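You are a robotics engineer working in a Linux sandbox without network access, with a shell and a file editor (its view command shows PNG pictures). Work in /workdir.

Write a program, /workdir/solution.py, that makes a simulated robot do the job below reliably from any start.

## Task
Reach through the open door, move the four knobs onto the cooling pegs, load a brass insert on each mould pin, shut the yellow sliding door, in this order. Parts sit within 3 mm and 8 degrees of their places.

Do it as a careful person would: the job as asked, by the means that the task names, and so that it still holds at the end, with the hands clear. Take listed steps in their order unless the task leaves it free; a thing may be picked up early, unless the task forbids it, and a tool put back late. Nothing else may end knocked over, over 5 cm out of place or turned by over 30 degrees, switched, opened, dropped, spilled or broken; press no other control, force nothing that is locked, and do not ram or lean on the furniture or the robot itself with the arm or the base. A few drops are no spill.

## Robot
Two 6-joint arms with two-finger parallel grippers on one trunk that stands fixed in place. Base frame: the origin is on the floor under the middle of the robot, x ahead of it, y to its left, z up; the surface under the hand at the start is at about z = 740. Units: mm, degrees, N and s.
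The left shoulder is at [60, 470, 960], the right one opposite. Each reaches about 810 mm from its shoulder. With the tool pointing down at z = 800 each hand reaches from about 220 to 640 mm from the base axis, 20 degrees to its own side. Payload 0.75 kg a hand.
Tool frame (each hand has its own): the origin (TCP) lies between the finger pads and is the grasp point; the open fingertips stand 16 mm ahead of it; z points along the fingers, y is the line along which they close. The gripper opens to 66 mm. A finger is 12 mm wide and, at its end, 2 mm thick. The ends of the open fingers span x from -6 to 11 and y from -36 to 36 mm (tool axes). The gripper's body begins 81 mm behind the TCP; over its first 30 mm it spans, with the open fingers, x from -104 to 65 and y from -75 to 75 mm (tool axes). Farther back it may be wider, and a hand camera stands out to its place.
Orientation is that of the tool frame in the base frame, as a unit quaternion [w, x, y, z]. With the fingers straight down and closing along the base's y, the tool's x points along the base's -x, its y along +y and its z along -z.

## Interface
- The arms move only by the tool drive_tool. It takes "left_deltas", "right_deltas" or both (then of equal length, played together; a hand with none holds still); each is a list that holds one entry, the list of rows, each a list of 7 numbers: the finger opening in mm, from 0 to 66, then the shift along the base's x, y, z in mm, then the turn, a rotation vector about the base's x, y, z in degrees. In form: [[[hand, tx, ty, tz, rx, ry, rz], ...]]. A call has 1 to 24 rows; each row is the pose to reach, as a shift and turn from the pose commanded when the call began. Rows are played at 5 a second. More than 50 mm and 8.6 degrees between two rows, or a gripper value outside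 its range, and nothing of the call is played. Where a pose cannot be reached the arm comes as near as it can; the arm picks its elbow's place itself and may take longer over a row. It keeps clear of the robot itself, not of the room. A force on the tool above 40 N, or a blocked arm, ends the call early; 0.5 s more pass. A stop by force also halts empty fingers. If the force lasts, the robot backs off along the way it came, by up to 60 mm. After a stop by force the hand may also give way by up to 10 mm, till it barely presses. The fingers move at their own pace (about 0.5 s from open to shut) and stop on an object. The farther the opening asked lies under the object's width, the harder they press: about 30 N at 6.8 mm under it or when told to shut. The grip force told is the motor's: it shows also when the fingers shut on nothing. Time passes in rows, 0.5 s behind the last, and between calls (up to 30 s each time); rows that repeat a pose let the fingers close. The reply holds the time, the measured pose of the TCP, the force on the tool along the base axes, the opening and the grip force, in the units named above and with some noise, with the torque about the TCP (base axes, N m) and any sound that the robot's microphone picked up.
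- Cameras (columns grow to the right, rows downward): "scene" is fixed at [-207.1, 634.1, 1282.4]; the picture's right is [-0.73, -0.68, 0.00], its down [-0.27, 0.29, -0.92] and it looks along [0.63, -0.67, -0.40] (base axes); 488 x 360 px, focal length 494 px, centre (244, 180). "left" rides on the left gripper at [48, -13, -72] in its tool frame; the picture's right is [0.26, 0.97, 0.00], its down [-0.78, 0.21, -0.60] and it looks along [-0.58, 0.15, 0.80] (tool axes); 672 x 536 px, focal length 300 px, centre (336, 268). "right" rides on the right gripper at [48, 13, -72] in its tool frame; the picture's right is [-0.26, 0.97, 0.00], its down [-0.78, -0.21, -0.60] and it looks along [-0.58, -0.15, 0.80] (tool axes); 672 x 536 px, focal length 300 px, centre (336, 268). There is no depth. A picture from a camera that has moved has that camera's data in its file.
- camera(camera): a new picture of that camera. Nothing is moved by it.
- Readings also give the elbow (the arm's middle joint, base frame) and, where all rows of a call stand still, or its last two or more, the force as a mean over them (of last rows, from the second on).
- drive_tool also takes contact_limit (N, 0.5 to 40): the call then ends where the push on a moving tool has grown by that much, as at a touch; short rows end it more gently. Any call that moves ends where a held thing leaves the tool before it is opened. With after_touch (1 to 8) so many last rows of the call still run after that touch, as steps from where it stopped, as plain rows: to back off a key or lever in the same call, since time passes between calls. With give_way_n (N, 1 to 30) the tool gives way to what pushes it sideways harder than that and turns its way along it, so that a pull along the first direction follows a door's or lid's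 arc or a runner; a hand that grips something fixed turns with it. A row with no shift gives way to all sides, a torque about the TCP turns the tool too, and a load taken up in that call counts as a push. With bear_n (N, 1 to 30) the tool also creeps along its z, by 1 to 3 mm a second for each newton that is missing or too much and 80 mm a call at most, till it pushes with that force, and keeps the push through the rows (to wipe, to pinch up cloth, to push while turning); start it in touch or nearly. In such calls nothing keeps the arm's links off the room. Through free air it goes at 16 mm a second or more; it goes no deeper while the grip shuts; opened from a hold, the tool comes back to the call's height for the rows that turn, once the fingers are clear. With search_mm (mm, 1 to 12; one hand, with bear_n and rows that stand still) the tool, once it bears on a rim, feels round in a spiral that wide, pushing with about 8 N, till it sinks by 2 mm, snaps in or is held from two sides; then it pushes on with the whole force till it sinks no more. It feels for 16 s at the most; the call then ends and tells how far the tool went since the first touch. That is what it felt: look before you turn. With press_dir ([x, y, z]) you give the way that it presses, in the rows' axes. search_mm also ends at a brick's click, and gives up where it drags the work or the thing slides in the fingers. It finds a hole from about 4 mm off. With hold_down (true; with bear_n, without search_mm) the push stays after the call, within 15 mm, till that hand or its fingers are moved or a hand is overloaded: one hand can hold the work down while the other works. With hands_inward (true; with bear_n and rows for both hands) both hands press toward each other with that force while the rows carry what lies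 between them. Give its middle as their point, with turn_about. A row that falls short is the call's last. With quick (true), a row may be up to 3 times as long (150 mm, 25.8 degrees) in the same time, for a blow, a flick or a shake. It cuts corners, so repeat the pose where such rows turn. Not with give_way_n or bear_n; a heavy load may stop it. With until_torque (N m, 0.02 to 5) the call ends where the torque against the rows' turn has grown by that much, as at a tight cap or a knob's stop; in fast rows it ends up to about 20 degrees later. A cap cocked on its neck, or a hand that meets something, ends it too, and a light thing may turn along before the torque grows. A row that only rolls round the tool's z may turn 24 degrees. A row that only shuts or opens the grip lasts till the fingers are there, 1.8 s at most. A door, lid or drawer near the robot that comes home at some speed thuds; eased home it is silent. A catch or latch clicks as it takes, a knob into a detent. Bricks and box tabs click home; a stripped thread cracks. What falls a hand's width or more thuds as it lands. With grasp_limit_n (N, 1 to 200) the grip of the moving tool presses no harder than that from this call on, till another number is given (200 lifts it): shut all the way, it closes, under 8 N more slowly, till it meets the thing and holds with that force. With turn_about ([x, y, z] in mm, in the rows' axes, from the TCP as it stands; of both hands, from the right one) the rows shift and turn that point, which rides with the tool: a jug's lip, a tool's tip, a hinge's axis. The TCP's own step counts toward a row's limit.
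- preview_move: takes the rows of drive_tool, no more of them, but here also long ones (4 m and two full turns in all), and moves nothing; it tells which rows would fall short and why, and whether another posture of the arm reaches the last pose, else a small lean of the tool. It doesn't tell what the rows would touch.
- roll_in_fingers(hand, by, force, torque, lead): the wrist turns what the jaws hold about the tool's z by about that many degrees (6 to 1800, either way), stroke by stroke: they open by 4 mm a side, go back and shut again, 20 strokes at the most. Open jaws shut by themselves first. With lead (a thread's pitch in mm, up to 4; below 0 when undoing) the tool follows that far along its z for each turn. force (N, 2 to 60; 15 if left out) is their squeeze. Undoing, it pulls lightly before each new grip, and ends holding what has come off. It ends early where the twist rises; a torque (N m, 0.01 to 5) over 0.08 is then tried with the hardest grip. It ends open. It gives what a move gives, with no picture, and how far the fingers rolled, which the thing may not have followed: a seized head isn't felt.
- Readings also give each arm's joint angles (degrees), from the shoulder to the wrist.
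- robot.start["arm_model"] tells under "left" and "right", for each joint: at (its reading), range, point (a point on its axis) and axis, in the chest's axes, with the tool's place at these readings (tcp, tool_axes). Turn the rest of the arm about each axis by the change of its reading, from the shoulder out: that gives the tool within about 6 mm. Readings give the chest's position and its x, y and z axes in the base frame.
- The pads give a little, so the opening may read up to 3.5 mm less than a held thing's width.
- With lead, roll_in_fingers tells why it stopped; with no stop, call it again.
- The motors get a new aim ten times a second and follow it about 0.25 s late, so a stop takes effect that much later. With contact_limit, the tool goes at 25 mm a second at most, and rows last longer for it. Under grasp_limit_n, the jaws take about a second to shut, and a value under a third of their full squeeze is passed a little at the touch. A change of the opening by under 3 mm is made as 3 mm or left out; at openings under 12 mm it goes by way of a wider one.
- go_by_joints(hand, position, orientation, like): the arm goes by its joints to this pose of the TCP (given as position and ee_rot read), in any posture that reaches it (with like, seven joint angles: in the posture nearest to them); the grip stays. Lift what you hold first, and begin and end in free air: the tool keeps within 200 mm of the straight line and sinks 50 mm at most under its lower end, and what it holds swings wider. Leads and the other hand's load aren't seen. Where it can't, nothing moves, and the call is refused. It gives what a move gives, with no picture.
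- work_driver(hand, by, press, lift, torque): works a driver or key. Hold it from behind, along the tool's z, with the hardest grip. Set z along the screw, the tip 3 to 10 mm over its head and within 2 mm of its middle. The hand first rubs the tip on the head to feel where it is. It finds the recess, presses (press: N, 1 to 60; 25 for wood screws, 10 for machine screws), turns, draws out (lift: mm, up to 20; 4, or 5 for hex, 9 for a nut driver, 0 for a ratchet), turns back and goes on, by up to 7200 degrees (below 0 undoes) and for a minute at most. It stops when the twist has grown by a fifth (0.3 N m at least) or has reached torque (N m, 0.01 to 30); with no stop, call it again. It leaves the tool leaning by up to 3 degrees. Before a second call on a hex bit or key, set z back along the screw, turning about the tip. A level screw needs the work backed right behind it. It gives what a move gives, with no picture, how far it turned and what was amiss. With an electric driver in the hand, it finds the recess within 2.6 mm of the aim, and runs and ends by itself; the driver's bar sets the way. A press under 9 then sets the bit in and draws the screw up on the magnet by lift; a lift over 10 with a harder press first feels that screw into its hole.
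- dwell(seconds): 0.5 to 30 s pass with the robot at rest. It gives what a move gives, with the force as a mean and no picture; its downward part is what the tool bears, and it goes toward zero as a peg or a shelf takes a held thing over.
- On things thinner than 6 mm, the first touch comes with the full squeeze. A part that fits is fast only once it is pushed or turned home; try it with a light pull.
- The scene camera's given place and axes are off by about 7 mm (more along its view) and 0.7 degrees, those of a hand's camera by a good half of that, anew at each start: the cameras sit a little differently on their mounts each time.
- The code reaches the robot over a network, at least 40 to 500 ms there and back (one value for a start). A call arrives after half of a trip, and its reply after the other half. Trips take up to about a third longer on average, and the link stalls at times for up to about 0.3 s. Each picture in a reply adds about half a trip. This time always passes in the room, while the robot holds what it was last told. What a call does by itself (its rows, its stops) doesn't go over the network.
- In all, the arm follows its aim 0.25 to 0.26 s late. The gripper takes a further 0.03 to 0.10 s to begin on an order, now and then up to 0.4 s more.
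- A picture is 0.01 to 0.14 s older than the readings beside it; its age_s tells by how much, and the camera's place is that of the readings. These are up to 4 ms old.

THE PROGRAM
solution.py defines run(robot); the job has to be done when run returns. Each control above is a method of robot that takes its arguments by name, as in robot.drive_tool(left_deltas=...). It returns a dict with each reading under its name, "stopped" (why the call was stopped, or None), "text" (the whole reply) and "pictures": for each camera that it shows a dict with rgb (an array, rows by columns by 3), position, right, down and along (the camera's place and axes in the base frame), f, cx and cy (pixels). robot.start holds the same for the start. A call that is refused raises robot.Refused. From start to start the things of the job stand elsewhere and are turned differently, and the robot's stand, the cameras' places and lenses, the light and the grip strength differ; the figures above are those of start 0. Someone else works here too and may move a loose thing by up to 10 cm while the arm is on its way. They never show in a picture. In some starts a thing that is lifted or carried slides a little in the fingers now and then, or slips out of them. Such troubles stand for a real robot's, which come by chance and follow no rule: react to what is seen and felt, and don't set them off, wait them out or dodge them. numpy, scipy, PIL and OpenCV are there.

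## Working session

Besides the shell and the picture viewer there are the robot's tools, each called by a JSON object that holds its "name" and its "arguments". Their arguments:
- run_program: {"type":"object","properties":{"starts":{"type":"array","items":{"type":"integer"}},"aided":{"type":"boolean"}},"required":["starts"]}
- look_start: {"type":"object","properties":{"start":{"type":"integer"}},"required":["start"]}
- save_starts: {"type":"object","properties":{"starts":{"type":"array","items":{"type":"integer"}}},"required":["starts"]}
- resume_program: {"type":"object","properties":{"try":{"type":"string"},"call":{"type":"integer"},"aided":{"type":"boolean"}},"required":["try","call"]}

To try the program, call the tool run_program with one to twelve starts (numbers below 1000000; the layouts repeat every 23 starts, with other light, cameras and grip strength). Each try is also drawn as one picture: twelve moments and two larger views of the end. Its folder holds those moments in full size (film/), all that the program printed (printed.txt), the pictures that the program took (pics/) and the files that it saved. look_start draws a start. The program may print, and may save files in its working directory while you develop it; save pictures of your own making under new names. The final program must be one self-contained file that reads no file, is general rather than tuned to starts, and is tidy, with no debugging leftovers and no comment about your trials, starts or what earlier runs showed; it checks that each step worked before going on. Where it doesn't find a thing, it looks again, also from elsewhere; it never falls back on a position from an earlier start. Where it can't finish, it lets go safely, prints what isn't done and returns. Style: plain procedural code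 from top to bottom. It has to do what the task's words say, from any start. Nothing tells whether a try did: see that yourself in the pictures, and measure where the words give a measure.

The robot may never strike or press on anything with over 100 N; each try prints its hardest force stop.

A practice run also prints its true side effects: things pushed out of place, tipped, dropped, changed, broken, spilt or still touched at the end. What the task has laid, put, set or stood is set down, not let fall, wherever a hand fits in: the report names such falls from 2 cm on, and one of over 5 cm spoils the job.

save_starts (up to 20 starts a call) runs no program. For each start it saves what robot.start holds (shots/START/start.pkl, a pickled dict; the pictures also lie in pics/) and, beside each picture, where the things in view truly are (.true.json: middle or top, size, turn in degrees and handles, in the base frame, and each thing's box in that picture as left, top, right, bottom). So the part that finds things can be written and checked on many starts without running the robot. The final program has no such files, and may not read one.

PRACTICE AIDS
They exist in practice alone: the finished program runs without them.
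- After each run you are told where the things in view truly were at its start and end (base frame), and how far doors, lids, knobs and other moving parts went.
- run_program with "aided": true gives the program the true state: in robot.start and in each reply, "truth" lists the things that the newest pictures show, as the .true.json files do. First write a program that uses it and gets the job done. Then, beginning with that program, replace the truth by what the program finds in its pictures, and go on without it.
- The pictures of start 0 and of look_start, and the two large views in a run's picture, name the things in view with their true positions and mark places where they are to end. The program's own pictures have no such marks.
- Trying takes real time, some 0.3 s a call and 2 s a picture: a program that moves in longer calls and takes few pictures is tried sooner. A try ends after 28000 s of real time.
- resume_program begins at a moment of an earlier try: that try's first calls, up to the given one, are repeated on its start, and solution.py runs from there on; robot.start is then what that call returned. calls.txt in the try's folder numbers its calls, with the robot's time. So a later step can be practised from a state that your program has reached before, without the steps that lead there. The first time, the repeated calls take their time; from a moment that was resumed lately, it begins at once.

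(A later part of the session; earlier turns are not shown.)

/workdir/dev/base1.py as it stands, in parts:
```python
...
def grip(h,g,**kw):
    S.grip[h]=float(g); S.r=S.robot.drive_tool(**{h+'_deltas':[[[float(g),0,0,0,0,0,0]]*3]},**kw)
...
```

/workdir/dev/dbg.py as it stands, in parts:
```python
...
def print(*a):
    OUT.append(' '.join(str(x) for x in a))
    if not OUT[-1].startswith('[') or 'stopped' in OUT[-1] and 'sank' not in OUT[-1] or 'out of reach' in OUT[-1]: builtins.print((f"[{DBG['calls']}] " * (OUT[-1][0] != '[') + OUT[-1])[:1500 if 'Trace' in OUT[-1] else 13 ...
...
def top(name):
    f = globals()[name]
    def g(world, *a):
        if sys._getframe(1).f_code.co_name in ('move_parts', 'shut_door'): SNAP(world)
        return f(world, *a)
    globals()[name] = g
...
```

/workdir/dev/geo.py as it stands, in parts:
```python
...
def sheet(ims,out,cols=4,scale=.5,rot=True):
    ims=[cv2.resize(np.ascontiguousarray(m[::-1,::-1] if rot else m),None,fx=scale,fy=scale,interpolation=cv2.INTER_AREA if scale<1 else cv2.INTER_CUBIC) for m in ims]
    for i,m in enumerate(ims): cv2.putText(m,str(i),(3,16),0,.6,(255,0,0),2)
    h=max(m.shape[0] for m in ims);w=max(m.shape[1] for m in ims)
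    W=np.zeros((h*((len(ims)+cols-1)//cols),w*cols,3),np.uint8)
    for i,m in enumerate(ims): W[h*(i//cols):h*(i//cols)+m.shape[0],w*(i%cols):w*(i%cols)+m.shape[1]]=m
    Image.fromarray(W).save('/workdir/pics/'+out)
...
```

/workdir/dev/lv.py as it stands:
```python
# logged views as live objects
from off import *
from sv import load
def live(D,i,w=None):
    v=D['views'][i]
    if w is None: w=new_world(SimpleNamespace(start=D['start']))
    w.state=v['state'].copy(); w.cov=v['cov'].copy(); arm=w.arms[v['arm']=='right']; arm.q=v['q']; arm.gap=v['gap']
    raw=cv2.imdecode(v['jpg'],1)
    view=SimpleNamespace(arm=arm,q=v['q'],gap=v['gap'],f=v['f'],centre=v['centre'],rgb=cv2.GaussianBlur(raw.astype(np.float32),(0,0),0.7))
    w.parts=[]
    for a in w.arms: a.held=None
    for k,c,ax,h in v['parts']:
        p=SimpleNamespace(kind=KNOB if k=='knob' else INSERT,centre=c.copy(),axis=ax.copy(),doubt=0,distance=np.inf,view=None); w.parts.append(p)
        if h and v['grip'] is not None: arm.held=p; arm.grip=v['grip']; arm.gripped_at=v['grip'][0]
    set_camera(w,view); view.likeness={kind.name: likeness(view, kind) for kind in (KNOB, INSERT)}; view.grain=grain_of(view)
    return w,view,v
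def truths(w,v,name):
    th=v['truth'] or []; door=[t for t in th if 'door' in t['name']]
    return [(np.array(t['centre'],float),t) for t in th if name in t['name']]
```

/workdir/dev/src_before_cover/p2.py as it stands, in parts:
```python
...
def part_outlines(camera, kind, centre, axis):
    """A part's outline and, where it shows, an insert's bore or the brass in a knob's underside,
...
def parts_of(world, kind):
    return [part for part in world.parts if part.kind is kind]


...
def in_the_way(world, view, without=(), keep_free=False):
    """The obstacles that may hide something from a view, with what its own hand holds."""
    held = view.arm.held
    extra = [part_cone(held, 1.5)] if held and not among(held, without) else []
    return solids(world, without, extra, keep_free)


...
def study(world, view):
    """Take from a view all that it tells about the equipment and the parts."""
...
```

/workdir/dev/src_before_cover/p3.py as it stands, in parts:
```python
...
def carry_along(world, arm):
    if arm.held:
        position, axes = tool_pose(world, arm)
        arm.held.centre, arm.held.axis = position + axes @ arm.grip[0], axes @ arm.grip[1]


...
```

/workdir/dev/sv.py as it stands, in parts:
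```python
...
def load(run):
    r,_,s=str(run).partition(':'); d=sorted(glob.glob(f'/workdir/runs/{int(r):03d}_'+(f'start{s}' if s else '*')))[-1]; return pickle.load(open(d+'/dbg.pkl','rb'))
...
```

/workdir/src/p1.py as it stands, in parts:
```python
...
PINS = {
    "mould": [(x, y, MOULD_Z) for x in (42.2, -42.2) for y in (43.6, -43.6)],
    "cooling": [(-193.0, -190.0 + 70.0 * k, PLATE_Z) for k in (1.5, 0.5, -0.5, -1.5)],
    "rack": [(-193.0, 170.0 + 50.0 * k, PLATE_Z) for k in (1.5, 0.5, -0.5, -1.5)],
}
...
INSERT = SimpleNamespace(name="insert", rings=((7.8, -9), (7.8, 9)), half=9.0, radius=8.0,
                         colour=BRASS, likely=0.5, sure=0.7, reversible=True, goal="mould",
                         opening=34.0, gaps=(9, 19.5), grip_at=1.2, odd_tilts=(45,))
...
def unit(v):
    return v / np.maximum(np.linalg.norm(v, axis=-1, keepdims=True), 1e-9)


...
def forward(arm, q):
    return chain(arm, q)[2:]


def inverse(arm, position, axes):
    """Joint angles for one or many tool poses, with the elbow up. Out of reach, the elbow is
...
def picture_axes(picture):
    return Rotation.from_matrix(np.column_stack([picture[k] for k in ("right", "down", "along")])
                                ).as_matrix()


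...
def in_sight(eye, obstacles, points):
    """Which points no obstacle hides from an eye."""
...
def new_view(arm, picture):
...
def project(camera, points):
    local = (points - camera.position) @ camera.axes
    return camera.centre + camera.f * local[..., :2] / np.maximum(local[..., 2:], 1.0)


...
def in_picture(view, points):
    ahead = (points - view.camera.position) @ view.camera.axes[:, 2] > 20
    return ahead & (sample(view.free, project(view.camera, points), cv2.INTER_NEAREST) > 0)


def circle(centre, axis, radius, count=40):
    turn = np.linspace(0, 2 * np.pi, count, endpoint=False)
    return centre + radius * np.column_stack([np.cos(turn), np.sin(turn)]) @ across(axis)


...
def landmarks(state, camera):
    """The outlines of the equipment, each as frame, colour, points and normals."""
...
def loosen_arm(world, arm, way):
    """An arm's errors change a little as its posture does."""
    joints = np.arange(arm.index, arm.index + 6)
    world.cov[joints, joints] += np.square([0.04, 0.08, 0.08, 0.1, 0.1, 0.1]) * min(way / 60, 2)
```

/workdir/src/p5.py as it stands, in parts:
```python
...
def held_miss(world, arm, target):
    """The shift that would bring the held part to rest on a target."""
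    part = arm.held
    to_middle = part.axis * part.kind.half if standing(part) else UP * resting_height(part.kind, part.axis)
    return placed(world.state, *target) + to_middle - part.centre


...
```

```bash
cd /workdir; grep -n "camera\|Refused\|dwell" runs/038_start219/calls.txt | awk '{print $1,$2,$4}' | cut -d: -f2 | tr '\n' ';' | cut -c1-2600; echo; python3 - <<'E'
import glob
f=sorted(glob.glob('/workdir/runs/038_start219/pics/*.png'))[3:]
print([ (k,p.split('/')[-1][:3]) for k,p in enumerate(f)][55:72])
c=[l.split()[0] for l in open('/workdir/runs/038_start219/calls.txt') if 'camera' in l]
print(list(enumerate(c))[55:72])
E
grep -n "left\|put\|lower\|gap" runs/039_start219/log.txt | tail -42 | cut -c1-200; cat dev/dbg.py; cat dev/off.py
```

```text
5 9.6 camera;6 10.1 camera;10 30.5 camera;15 38.4 camera;19 44.7 camera;22 49.9 camera;24 52.5 camera;38 73.4 camera;41 78.1 camera;47 100.7 camera;53 109.8 camera;57 116.0 camera;60 123.2 camera;62 126.0 camera;73 143.2 camera;76 147.9 camera;80 156.8 camera;86 165.7 camera;90 172.0 camera;94 183.0 camera;96 185.8 camera;106 202.4 camera;109 207.2 camera;114 220.0 camera;119 227.5 camera;123 233.9 camera;127 245.2 camera;129 247.9 camera;139 263.5 camera;142 268.2 camera;146 277.3 camera;148 280.9 camera;150 286.4 camera;153 295.3 camera;160 305.8 camera;164 312.2 camera;167 317.5 camera;169 320.3 camera;181 337.9 camera;184 342.6 camera;188 350.8 camera;191 355.3 camera;194 360.2 camera;196 364.3 camera;198 369.9 camera;203 377.6 camera;207 383.7 camera;211 391.4 camera;213 394.3 camera;233 423.2 camera;236 428.1 camera;242 450.4 camera;247 458.5 camera;251 464.9 camera;254 472.7 camera;256 475.6 camera;270 496.4 camera;273 501.6 camera;278 516.9 camera;284 526.7 camera;288 533.1 camera;292 545.1 camera;294 547.2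 camera;306 565.5 camera;309 570.3 camera;312 576.6 camera;314 579.6 camera;316 584.0 camera;318 587.2 camera;326 611.5 camera;331 631.7 camera;338 651.3 camera;341 657.1 camera;346 672.6 camera;349 679.3 camera;353 692.2 camera;357 703.8 camera;362 716.1 camera;364 720.2 camera;368 731.9 camera;371 741.8 camera;375 752.5 camera;378 762.8 camera;383 777.3 camera;387 790.3 camera;395 817.6 camera;400 832.6 camera;417 869.4 camera;422 886.9 camera;428 903.0 camera;431 910.5 camera;433 914.0 camera;435 919.3 camera;438 929.3 camera;441 938.7 camera;443 945.0 camera;447 957.3 camera;453 974.0 camera;458 988.2 camera;462 1000.4 camera;467 1013.2 camera;471 1024.6 camera;473 1031.1 camera;475 1036.2 camera;481 1054.6 camera;498 1091.3 camera;503 1102.8 camera;505 1108.5 camera;507 1113.4 camera;509 1117.4 camera;512 1127.8 camera;519 1156.4 camera;523 1167.0 camera;531 1179.9 camera;537 1189.6 camera;540 1196.0 camera;542 1199.5 camera;550 1210.5 camera;553 1215.0 camera;558 1235.5 camera;563 1243.2 camera;567 1249.5 camera;570 1255.1 camera;572 1258.2 camera;583 1274.7 camera;586 1279.2 camera;593 1301.7 camera;595 1305.5 camera;598 1311.3 camera;600 1315.0 camera;602 1320.5 camera;607 1333.1 camera;630 1381.4 camera;636 1400.6 camera;

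[(55, '297'), (56, '312'), (57, '315'), (58, '321'), (59, '327'), (60, '331'), (61, '336'), (62, '338'), (63, '350'), (64, '353'), (65, '357'), (66, '359'), (67, '361'), (68, '363'), (69, '372'), (70, '377'), (71, '385')]
[(55, '256'), (56, '270'), (57, '273'), (58, '278'), (59, '284'), (60, '288'), (61, '292'), (62, '294'), (63, '306'), (64, '309'), (65, '312'), (66, '314'), (67, '316'), (68, '318'), (69, '326'), (70, '331'), (71, '338')]
32:[74] lower [-0.2  0.4 -2.2] [ 0.1  0.2 -2.7] [-6.7 -8.1 12.4]
42:[98] gap 41.4
44:[100] put ('cooling', (-193.0, -225.0, 752.0)) 0.0 [ 0.2 -0.4 -0.9]
47:[113] lower [-0.6  1.5 -1.9] [-0.6  0.7  0. ] [-6.3 -7.2 13.5]
57:[129] gap 40.2
59:[131] put ('cooling', (-193.0, -295.0, 752.0)) 0.0 [ 0.4 -0.3 -0.9]
62:[144] lower [-0.8  1.6 -2.9] [ 0.7  3.7 -0.2] [-8.3 -6.5 18.4]
82:[172] gap 14.4
84:[174] put ('mould', (-42.2, -43.6, 835.0)) 0.0 [ 0.2  0.2 -1. ]
87:[189] lower [-0.1 -1.1 -0.8] [1.1 0.3 1. ] [-0.3 -1.9  1.2]
97:[209] gap 13.9
99:[211] put ('mould', (42.2, -43.6, 835.0)) 0.0 [ 0.3  0.3 -0.9]
102:[225] lower [ 0.1 -1.1  0.1] [ 0.5 -0.   1.2] [-1.2 -1.3  0.9]
105:[230] job 3.3 left insert [328.6 103.3 749. ] [-0. -0.  1.] ('mould', (42.2, 43.6, 835.0)) [ 0.4  0.  -0.9]
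107:[235] view 51 left 171/192 24/25 0/0 51/51 2/4 K4 I4
110:[240] view 52 left 139/155 30/49 0/0 52/57 0/0 K4 I4
112:[244] gap 14.4
113:[246] view 53 left 144/163 0/1 0/0 45/47 19/21 K4 I4 held [ 3.9  0.4 12.3] -24.4 0.3 score 1.29 shown 1.00 ERR [-0.1 -0.2 -0.4] tilt 1 0
114:[246] put ('mould', (42.2, 43.6, 835.0)) 0.0 [ 0.4 -0.1 -0.9]
115:[249] view 54 left 56/58 122/136 0/0 0/0 0/0 K4 I4 held [ 3.9  0.5 12.9] -24.0 0.3 score 1.38 shown 1.00 ERR [ 0.5  0.3 -0.1] tilt 0 0
116:[251] view 55 left 44/44 120/132 0/0 0/0 0/0 K4 I4 held [ 3.7  0.5 13.2] -23.9 0.2 score 1.40 shown 1.00 ERR [ 1.2  0.1 -1.1] tilt 0 0
117:[261] lower [ 0.1 -0.2  0.6] [ 0.7 -1.6  0.5] [-5.6  6.4  1.1]
118:[263] view 56 left 26/26 92/95 0/0 0/0 0/0 K4 I4 held [ 3.6  0.5 13.2] -24.3 0.1 score 1.26 shown 1.00 ERR [ 0.6  0.1 -0.8] tilt 2 2
119:[266] view 57 left 40/40 119/132 0/0 0/0 0/0 K4 I4
120:[266] job 13.4 left insert [359.6 162.2 747.8] [ 1.  0. -0.] ('mould', (-42.2, 43.6, 835.0)) [ 0.4  0.  -0.9]
122:[271] view 58 left 42/43 0/0 0/0 33/33 17/17 K4 I4
125:[276] view 59 left 26/27 0/0 0/0 39/47 4/4 K4 I4
127:[278] gap 13.9
128:[280] view 60 left 41/42 0/0 0/0 26/29 20/20 K4 I4 held [ 4.6  0.5 13.3] -65.6 -0.2 score 0.74 shown 1.00 ERR [-1.1 -0.3  0.1] tilt 90 91
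129:[280] put ('mould', (-42.2, 43.6, 835.0)) 0.0 [ 0.9  0.2 -0.4]
130:[284] view 61 left 156/201 122/145 0/0 0/0 0/0 K4 I4 held [ 4.6  0.7 13.4] -65.9 -0.3 score 0.54 shown 1.00 ERR [-0.9  0.8  0.4] tilt 1 2
131:[286] view 62 left 147/174 97/140 0/0 0/0 0/0 K4 I4 held [ 4.6  0.7 13.4] -66.3 -0.5 score 0.42 shown 1.00 ERR [-1.6 -0.5  0.4] tilt 0 1
132:[294] lower [-1.3  0.1 -0.7] [-0.6 -0.7  0.2] [-0.5  3.7  3.5]
133:[296] view 63 left 54/73 23/76 0/0 0/0 0/0 K4 I4 held [ 4.6  0.7 13.5] -66.5 -0.6 score 0.64 shown 1.00 ERR [-1.2  0.3  0.7] tilt 2 2
134:[299] view 64 left 169/214 104/134 0/0 0/0 0/0 K4 I4
136:[303] view 65 left 170/240 234/242 3/3 0/0 0/0 K4 I4
137:[305] view 66 left 173/238 202/220 0/0 0/0 0/0 K4 I4
139:[307] view 67 left 177/245 228/242 8/8 0/0 0/0 K4 I4
144:[316] door left [ 0.8 -0.4 -0.5] 409.7 394.7
145:[321] view 71 left 154/169 177/220 0/0 0/0 86/90 K4 I4
146:[326] gap 15.8
149:[344] view 72 left 64/64 0/0 0/0 0/0 89/89 K4 I4


import pickle, time, traceback
DBG = dict(views=[], steps=[], notes=[], t0=time.time(), calls=0, truth=None)
np.set_printoptions(precision=1, suppress=True, linewidth=170)
import builtins
OUT = []
def print(*a):
    OUT.append(' '.join(str(x) for x in a))
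    if not OUT[-1].startswith('[') or 'stopped' in OUT[-1] and 'sank' not in OUT[-1] or 'out of reach' in OUT[-1]: builtins.print((f"[{DBG['calls']}] " * (OUT[-1][0] != '[') + OUT[-1])[:1500 if 'Trace' in OUT[-1] else 130])
def NOTE(*a):
    print(f"[{DBG['calls']}]", *[round(float(x), 1) if isinstance(x, (float, np.floating)) else x for x in a])
def TRACE(world, arm, before, reply):
    DBG['steps'].append((DBG['calls'], arm.name, before, arm.q.copy(), arm.command.copy(), arm.gap, arm.force, reply['stopped'], reply['time_s']))
    extra = [l for l in reply['text'].split('\n') if not l.startswith(('left', 'right', 'time_s', 'chest', 'stops so far', 'head pan')) or 'stopped' in l or 'out of reach' in l]
    if extra: print(f"[{DBG['calls']}]   ", ' | '.join(extra).replace(', approached as far as the arm can','')[:300])
def TRUE(world, part):
    th = DBG['truth'] or []
    door = [t for t in th if 'door' in t['name']]
    th = [t for t in th if part.kind.name in t['name']]
    if not th or not door: return ()
    if 'off' not in DBG: DBG['off'] = np.array(door[0]['centre'][:2]) + [81, -383.4]
    c = part.centre + np.append(DBG['off'] - world.state[24:26], 0)
    t = min(th, key=lambda t: np.linalg.norm(t['centre'] - c))
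    return 'ERR', c - t['centre'], 'tilt', round(angle_between(part.axis, UP)), t.get('tilt')
LOG = []
def SEEN(world, view):
    fits = [(w, f.kind.name, g, f.centre, f.axis, f.score, f.shown, None) for w, g, f in LOG]; LOG.clear()
    DBG['views'].append(dict(call=DBG['calls'], arm=view.arm.name, q=view.q, gap=view.gap, f=view.f, centre=view.centre, jpg=cv2.imencode('.png', view.raw)[1],
        state=world.state.copy(), cov=world.cov.copy(), support=view.support, mounts=[a.mount for a in world.arms], fits=fits, truth=DBG['truth'],
        parts=[(p.kind.name, p.centre.copy(), p.axis.copy(), among(p, [a.held for a in world.arms])) for p in world.parts], grip=view.arm.grip if view.arm.held else None))
    h = view.arm.held
    print(f"[{DBG['calls']}] view {len(DBG['views'])-1} {view.arm.name}", ' '.join(f'{a}/{b}' for a, b in view.support.values()), 'K%d I%d' % (len(parts_of(world, KNOB)), len(parts_of(world, INSERT))),
          *(('held', view.arm.grip[0], np.round(np.degrees(np.arctan2(view.arm.grip[1][0], -view.arm.grip[1][2])), 1), np.round(np.degrees(view.arm.grip[1][1]), 1), 'score %.2f shown %.2f' % (h.score, h.shown), *TRUE(world, h)) if h else ()))
def wrap(name, before=None, after=None, always=None):
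    f = globals()[name]
    def g(*a, **k):
        if before: before(*a)
        try: r = f(*a, **k)
        finally:
            if always: always(*a)
        if after: after(r, *a)
        return r
    globals()[name] = g
def top(name):
    f = globals()[name]
    def g(world, *a):
        if sys._getframe(1).f_code.co_name in ('move_parts', 'shut_door'): SNAP(world)
        return f(world, *a)
    globals()[name] = g
import sys
wrap('study', always=SEEN)
wrap('best_fit', after=lambda f, w, v, o, kind, near, axes: LOG.append(('check' if sys._getframe(2).f_code.co_name == 'check_part' else 'find', near, f)))
wrap('measure_held', after=lambda r, w, v: LOG.append(('held', v.arm.held.centre, v.arm.held)))
wrap('play', before=lambda w, arm, c: DBG.update(before=arm.q), after=lambda r, w, arm, c: TRACE(w, arm, DBG['before'], DBG['reply']))
wrap('next_job', after=lambda j, w, k: j[0] < np.inf and NOTE('job', j[0], j[1].name, j[2].kind.name, j[2].centre, j[2].axis, j[5], j[3][:, 2]))
wrap('roomy_grip', after=lambda r, w, arm, part, *a: NOTE('grip', r[0].opening, r[1] - part.centre))
wrap('reach_round', always=lambda w, arm, point, f, al: NOTE('at grip', point - tool_pose(w, arm)[0] - tool_pose(w, arm)[1] @ f.pad, arm.force))
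wrap('set_fingers', after=lambda r, w, arm, o: o == 0 and NOTE('gap', arm.gap))
wrap('choose_target', after=lambda r, *a: NOTE('put', r[0], r[2], r[1][:, 2]))
wrap('lower', after=lambda r, w, arm, t, *a: NOTE('lower', held_miss(w, arm, t), strain(arm), arm.force))
wrap('door_job', after=lambda r, w, g: NOTE('door', r[0].name, r[1][:, 2], r[2], door_gap(w)))
wrap('push_door', after=lambda r, w, arm, g: NOTE('slid', door_gap(w), arm.force, arm.gap, w.clicked))
wrap('move_door', after=lambda r, w, g: NOTE('door seen', r, door_gap(w)))
wrap('look_again', before=lambda w, parts: parts and NOTE('look again', *[p.centre for p in parts]))
wrap('search', before=lambda w: NOTE('search', [k.name for k in missing(w)]))
def SNAP(world):
    import copy
    parts = [dict({k: v for k, v in vars(p).items() if k not in ('view', 'debug')}, kind=p.kind.name) for p in world.parts]
    arms = [dict(vars(a), held=next((i for i, p in enumerate(world.parts) if p is a.held), None)) for a in world.arms]
    rest = {k: v for k, v in vars(world).items() if k not in ('robot', 'arms', 'parts', 'turn_of')}
    DBG.setdefault('snaps', {})[DBG['calls']] = copy.deepcopy((parts, arms, rest, world.turn_of.name))
def UNSNAP(snap, robot):
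    kinds = dict(knob=KNOB, insert=INSERT)
    parts = [SimpleNamespace(**dict({'trusted': False, **p}, kind=kinds[p['kind']], view=None)) for p in snap[0]]
    arms = [SimpleNamespace(**dict({'cocked': False, 'gripped_at': a['grip'] and a['grip'][0], **a}, held=None if a['held'] is None else parts[a['held']])) for a in snap[1]]
    rest = dict(snap[2]); rest.setdefault("lost", {"knob"} if rest.pop("knob_lost", 0) else set())
    return SimpleNamespace(robot=robot, parts=parts, arms=arms, turn_of=kinds[snap[3]], **rest)
_new_view, _run = new_view, run
def new_view(arm, picture):
    v = _new_view(arm, picture); v.raw = np.asarray(picture['rgb'])[..., :3].astype(np.uint8); return v
_put = put
def put(world, arm, wanted):
    name = arm.held.kind.name; DBG[name] = DBG.get(name, 0) + 1
    if 'rng' not in DBG:
        DBG['rng'] = np.random.default_rng(int(np.asarray(DBG['start']['pictures']['left']['rgb'], float).sum()) + DROPS[2])
        DBG['when'] = dict(knob=DBG['rng'].choice(range(1, 5), DROPS[0], False), insert=DBG['rng'].choice(range(1, 5), DROPS[1], False))
    DBG['drop'] = DBG[name] in DBG['when'][name]
    try: _put(world, arm, wanted)
    finally: DBG['drop'] = False
for name in ('put', 'next_job', 'search', 'confirm', 'move_door'): top(name)
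class Counting:
    def __init__(s, r): s.r = r; s.start = r.start; s.Refused = r.Refused
    def __getattr__(s, n):
        def f(**k):
            if n == 'drive_tool' and DBG.get('drop'):
                rows = [v for kk, v in k.items() if 'deltas' in kk][0][0]
                if len(rows) >= 7 and rows[0][0] == 0 and (DBG['rng'].random() < 0.6):
                    j = DBG['rng'].integers(1, len(rows) - 4); DBG['drop'] = False
                    for row in rows[j:j + 2]: row[0] = 66
                    print('practice drop in row', j, 'of', len(rows))
            r = DBG['reply'] = getattr(s.r, n)(**k); DBG['calls'] += 1
            if n == 'camera': DBG['truth'] = r.get('truth')
            return r
        return f
def run(robot):
    DBG['start'] = robot.start
    try:
        if RESUME:
            global new_world, find_machine, move_parts
            old = pickle.load(open(RESUME[0], 'rb')); DBG['calls'] = RESUME[1]; DBG['start'] = old['start']
            w = UNSNAP(old['snaps'][RESUME[1]], Counting(robot)); first = w.turn_of
            new_world = lambda r: w; find_machine = lambda w: None; _mp = move_parts
            move_parts = lambda w, kind: None if (kind is KNOB and first is INSERT) or RESUME[2:] else _mp(w, kind)
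        _run(Counting(robot))
    except Exception: print(traceback.format_exc())
    print('real', round(time.time() - DBG['t0']), 'cpu', round(time.process_time()))
    open('log.txt', 'w').write('\n'.join(OUT) + '\n')
    DBG.pop('reply', 0); pickle.dump(DBG, open('dbg.pkl', 'wb'))
import sys,pickle,time,json,glob
import numpy as np
from geo import sheet,draw,pics,Image,cv2
from types import SimpleNamespace
for f in sorted(glob.glob('/workdir/src/p[0-9].py')): exec(compile(open(f).read(),f,'exec'))
np.set_printoptions(precision=2,suppress=True,linewidth=170)
def start(s): return pickle.load(open(f'/workdir/shots/{s}/start.pkl','rb'))
def truth(s):
    th={}
    for c in ['scene','left','right']:
        for t in json.load(open(f'/workdir/shots/{s}/pics/000_{c}.true.json'))['things']: th[(t['name'],tuple(t['centre']))]=t
    return list(th.values())
def show(view,s=1):
    im=cv2.resize(np.clip(255*(view.rgb/255)**.75,0,255).astype(np.uint8),None,fx=s,fy=s,interpolation=cv2.INTER_CUBIC)
    if hasattr(view,'free'):
        cs,_=cv2.findContours(view.free,cv2.RETR_LIST,cv2.CHAIN_APPROX_NONE)
        for c in cs: draw(im,c[::3,0]+.5,(0,200,255),s)
    if hasattr(view,'debug'):
        px,ed,fo,no=view.debug[:4]; ok=fo&(abs(((px-ed)*no).sum(1))<1.5)
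        for p,o in zip(px*s,ok): cv2.circle(im,(int(p[0]),int(p[1])),1,(0,255,0) if o else (255,0,0),-1)
    return im
```

```bash
cd /workdir/dev; cat > t86.py <<'E'
# replay the pictures of an unlogged try from a logged state
from lv import *
D=load('39:219'); w,_,_=live(D,57); arm=w.arms[0]; arm.q=D['views'][58]['q']
w.parts=[p for p in w.parts]
def pic(n):
    p=glob.glob(f'/workdir/runs/038_start219/pics/{n:03d}_*.png')[0]; j=json.load(open(p[:-4]+'.json')); j['rgb']=cv2.imread(p)[...,::-1].copy(); return j
ims=[]
for n,gap in ((321,34),(327,34),(331,14),(336,14),(338,14),(350,14),(353,28)):
    j=pic(n); axes=picture_axes(j)@arm.mount[1].T; q0=arm.q; arm.q=inverse(arm,np.array(j['position'])-axes@arm.mount[0],axes); arm.gap=gap
    loosen_arm(w,arm,np.abs(arm.q-q0).sum())
    if n==331:
        part=min(parts_of(w,INSERT),key=lambda p:p.centre[2]); position,axes=w_tool
        arm.held=part; arm.gripped_at=(part.centre-position)@axes*[1,0,1]; top=part.axis*np.sign(-part.axis[0]); top=part.axis*np.sign(part.axis@axes[:,0]*-1)
        arm.grip=arm.gripped_at,unit(top@axes*[1,0,1]); arm.grip=(D['views'][60]['grip'][0],arm.grip[1]); arm.gripped_at=arm.grip[0]
    if n==353: arm.held=None
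    if arm.held: carry_along(w,arm)
    v=new_view(arm,j)
    try: study(w,v)
    except Setback as e: print(e)
    w_tool=v.camera.tool
    print(n,v.support,'\n   state',w.state[:6],w.state[24:30],'tool',v.camera.tool[0],v.camera.tool[1][:,2], 'read',forward(arm,arm.q)[0])
    if arm.held: print('   held',arm.grip,'%.2f'%arm.held.score,arm.held.centre,'miss',held_miss(w,arm,('mould',PINS['mould'][2])))
    im=np.ascontiguousarray(j['rgb']); P=np.concatenate([m[2] for m in landmarks(w.state,v.camera)]); P=P[in_picture(v,P)]; P=P[in_sight(v.camera.position,in_the_way(w,v),P)]
    for p in project(v.camera,P): cv2.circle(im,(int(p[0]),int(p[1])),1,(0,255,0),-1)
    for part in w.parts:
        if (part.centre-v.camera.position)@v.camera.axes[:,2]>30:
            for o in part_outlines(v.camera,part.kind,part.centre,part.axis):
                for p in project(v.camera,o[1]): cv2.circle(im,(int(p[0]),int(p[1])),1,(255,0,255),-1)
    ims.append(im)
sheet(ims[3:],'sv.png',cols=2,scale=1)
E
python3 t86.py
```

```text
321 {'machine': (43, 44), 'mould': (0, 0), 'cooling': (0, 0), 'rack': (24, 51), 'door': (19, 19)} 
   state [ 0.1  0.2 -0.3 -1.1 -1.5 -3.3] [482.7  -8.1   0.2   0.3   0.6  -0. ] tool [350.2 161.9 796.2] [ 0.4  0.  -0.9] read [347.7 168.8 795.7]
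327 {'machine': (26, 27), 'mould': (0, 0), 'cooling': (0, 0), 'rack': (19, 40), 'door': (4, 4)} 
   state [ 0.1  0.2 -0.2 -1.1 -1.5 -3.3] [482.7  -8.    0.2   0.3   0.6  -0. ] tool [349.9 157.9 758.7] [ 0.4  0.  -0.9] read [348.4 164.8 758.7]
331 {'machine': (41, 42), 'mould': (0, 0), 'cooling': (0, 0), 'rack': (12, 30), 'door': (18, 18)} 
   state [ 0.1  0.2 -0.2 -1.2 -1.5 -3.3] [482.6  -8.    0.2   0.3   0.6  -0. ] tool [348.6 158.2 794.5] [ 0.4  0.  -0.9] read [346.1 165.  793.8]
   held (array([ 4. ,  0.7, 13.1]), array([-0.9,  0. , -0.4])) 0.71 [357.6 157.9 784.1] miss [  83.1 -121.8   58.8]
336 {'machine': (152, 203), 'mould': (122, 149), 'cooling': (0, 0), 'rack': (0, 0), 'door': (0, 0)} 
   state [ 0.   0.1 -0.2 -1.1 -1.5 -3.5] [482.6  -8.    0.2  -0.2   0.5  -0. ] tool [429.4  30.2 892.8] [ 0.9  0.2 -0.4] read [427.9  37.2 892.3]
   held (array([ 4. ,  0.6, 13.2]), array([-0.9,  0. , -0.4])) 0.14 [439.4  32.8 883.7] miss [  1.    3.2 -39.7]
338 {'machine': (151, 198), 'mould': (123, 146), 'cooling': (0, 0), 'rack': (0, 0), 'door': (0, 0)} 
   state [ 0.1  0.1 -0.1 -1.1 -1.5 -3.5] [482.6  -8.    0.2  -0.6   0.3  -0.1] tool [428.7  34.4 892.1] [ 0.9  0.2 -0.4] read [427.5  41.5 891.8]
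   held (array([ 5.4,  0.6, 14.2]), array([-0.9,  0. , -0.4])) 0.55 [439.   36.9 881.3] miss [  0.9  -1.1 -37.3]
350 {'machine': (72, 95), 'mould': (60, 111), 'cooling': (0, 0), 'rack': (0, 0), 'door': (0, 0)} 
   state [ 0.1  0.1 -0.1 -1.1 -1.5 -3.4] [482.6  -8.    0.2  -0.6   0.3  -0.1] tool [427.3  31.3 868.7] [ 0.9  0.2 -0.4] read [426.2  38.4 868.6]
   held (array([ 5.4,  0.6, 14.3]), array([-0.9,  0. , -0.4])) 0.48 [437.6  34.2 857.8] miss [  2.3   1.4 -13.8]
353 {'machine': (183, 227), 'mould': (101, 118), 'cooling': (0, 0), 'rack': (0, 0), 'door': (0, 0)} 
   state [ 0.1  0.1 -0.1 -1.1 -1.5 -3.4] [482.6  -8.    0.2  -0.6   0.3  -0.1] tool [426.   35.5 904.3] [ 0.9  0.2 -0.4] read [424.3  42.4 903.5]
```

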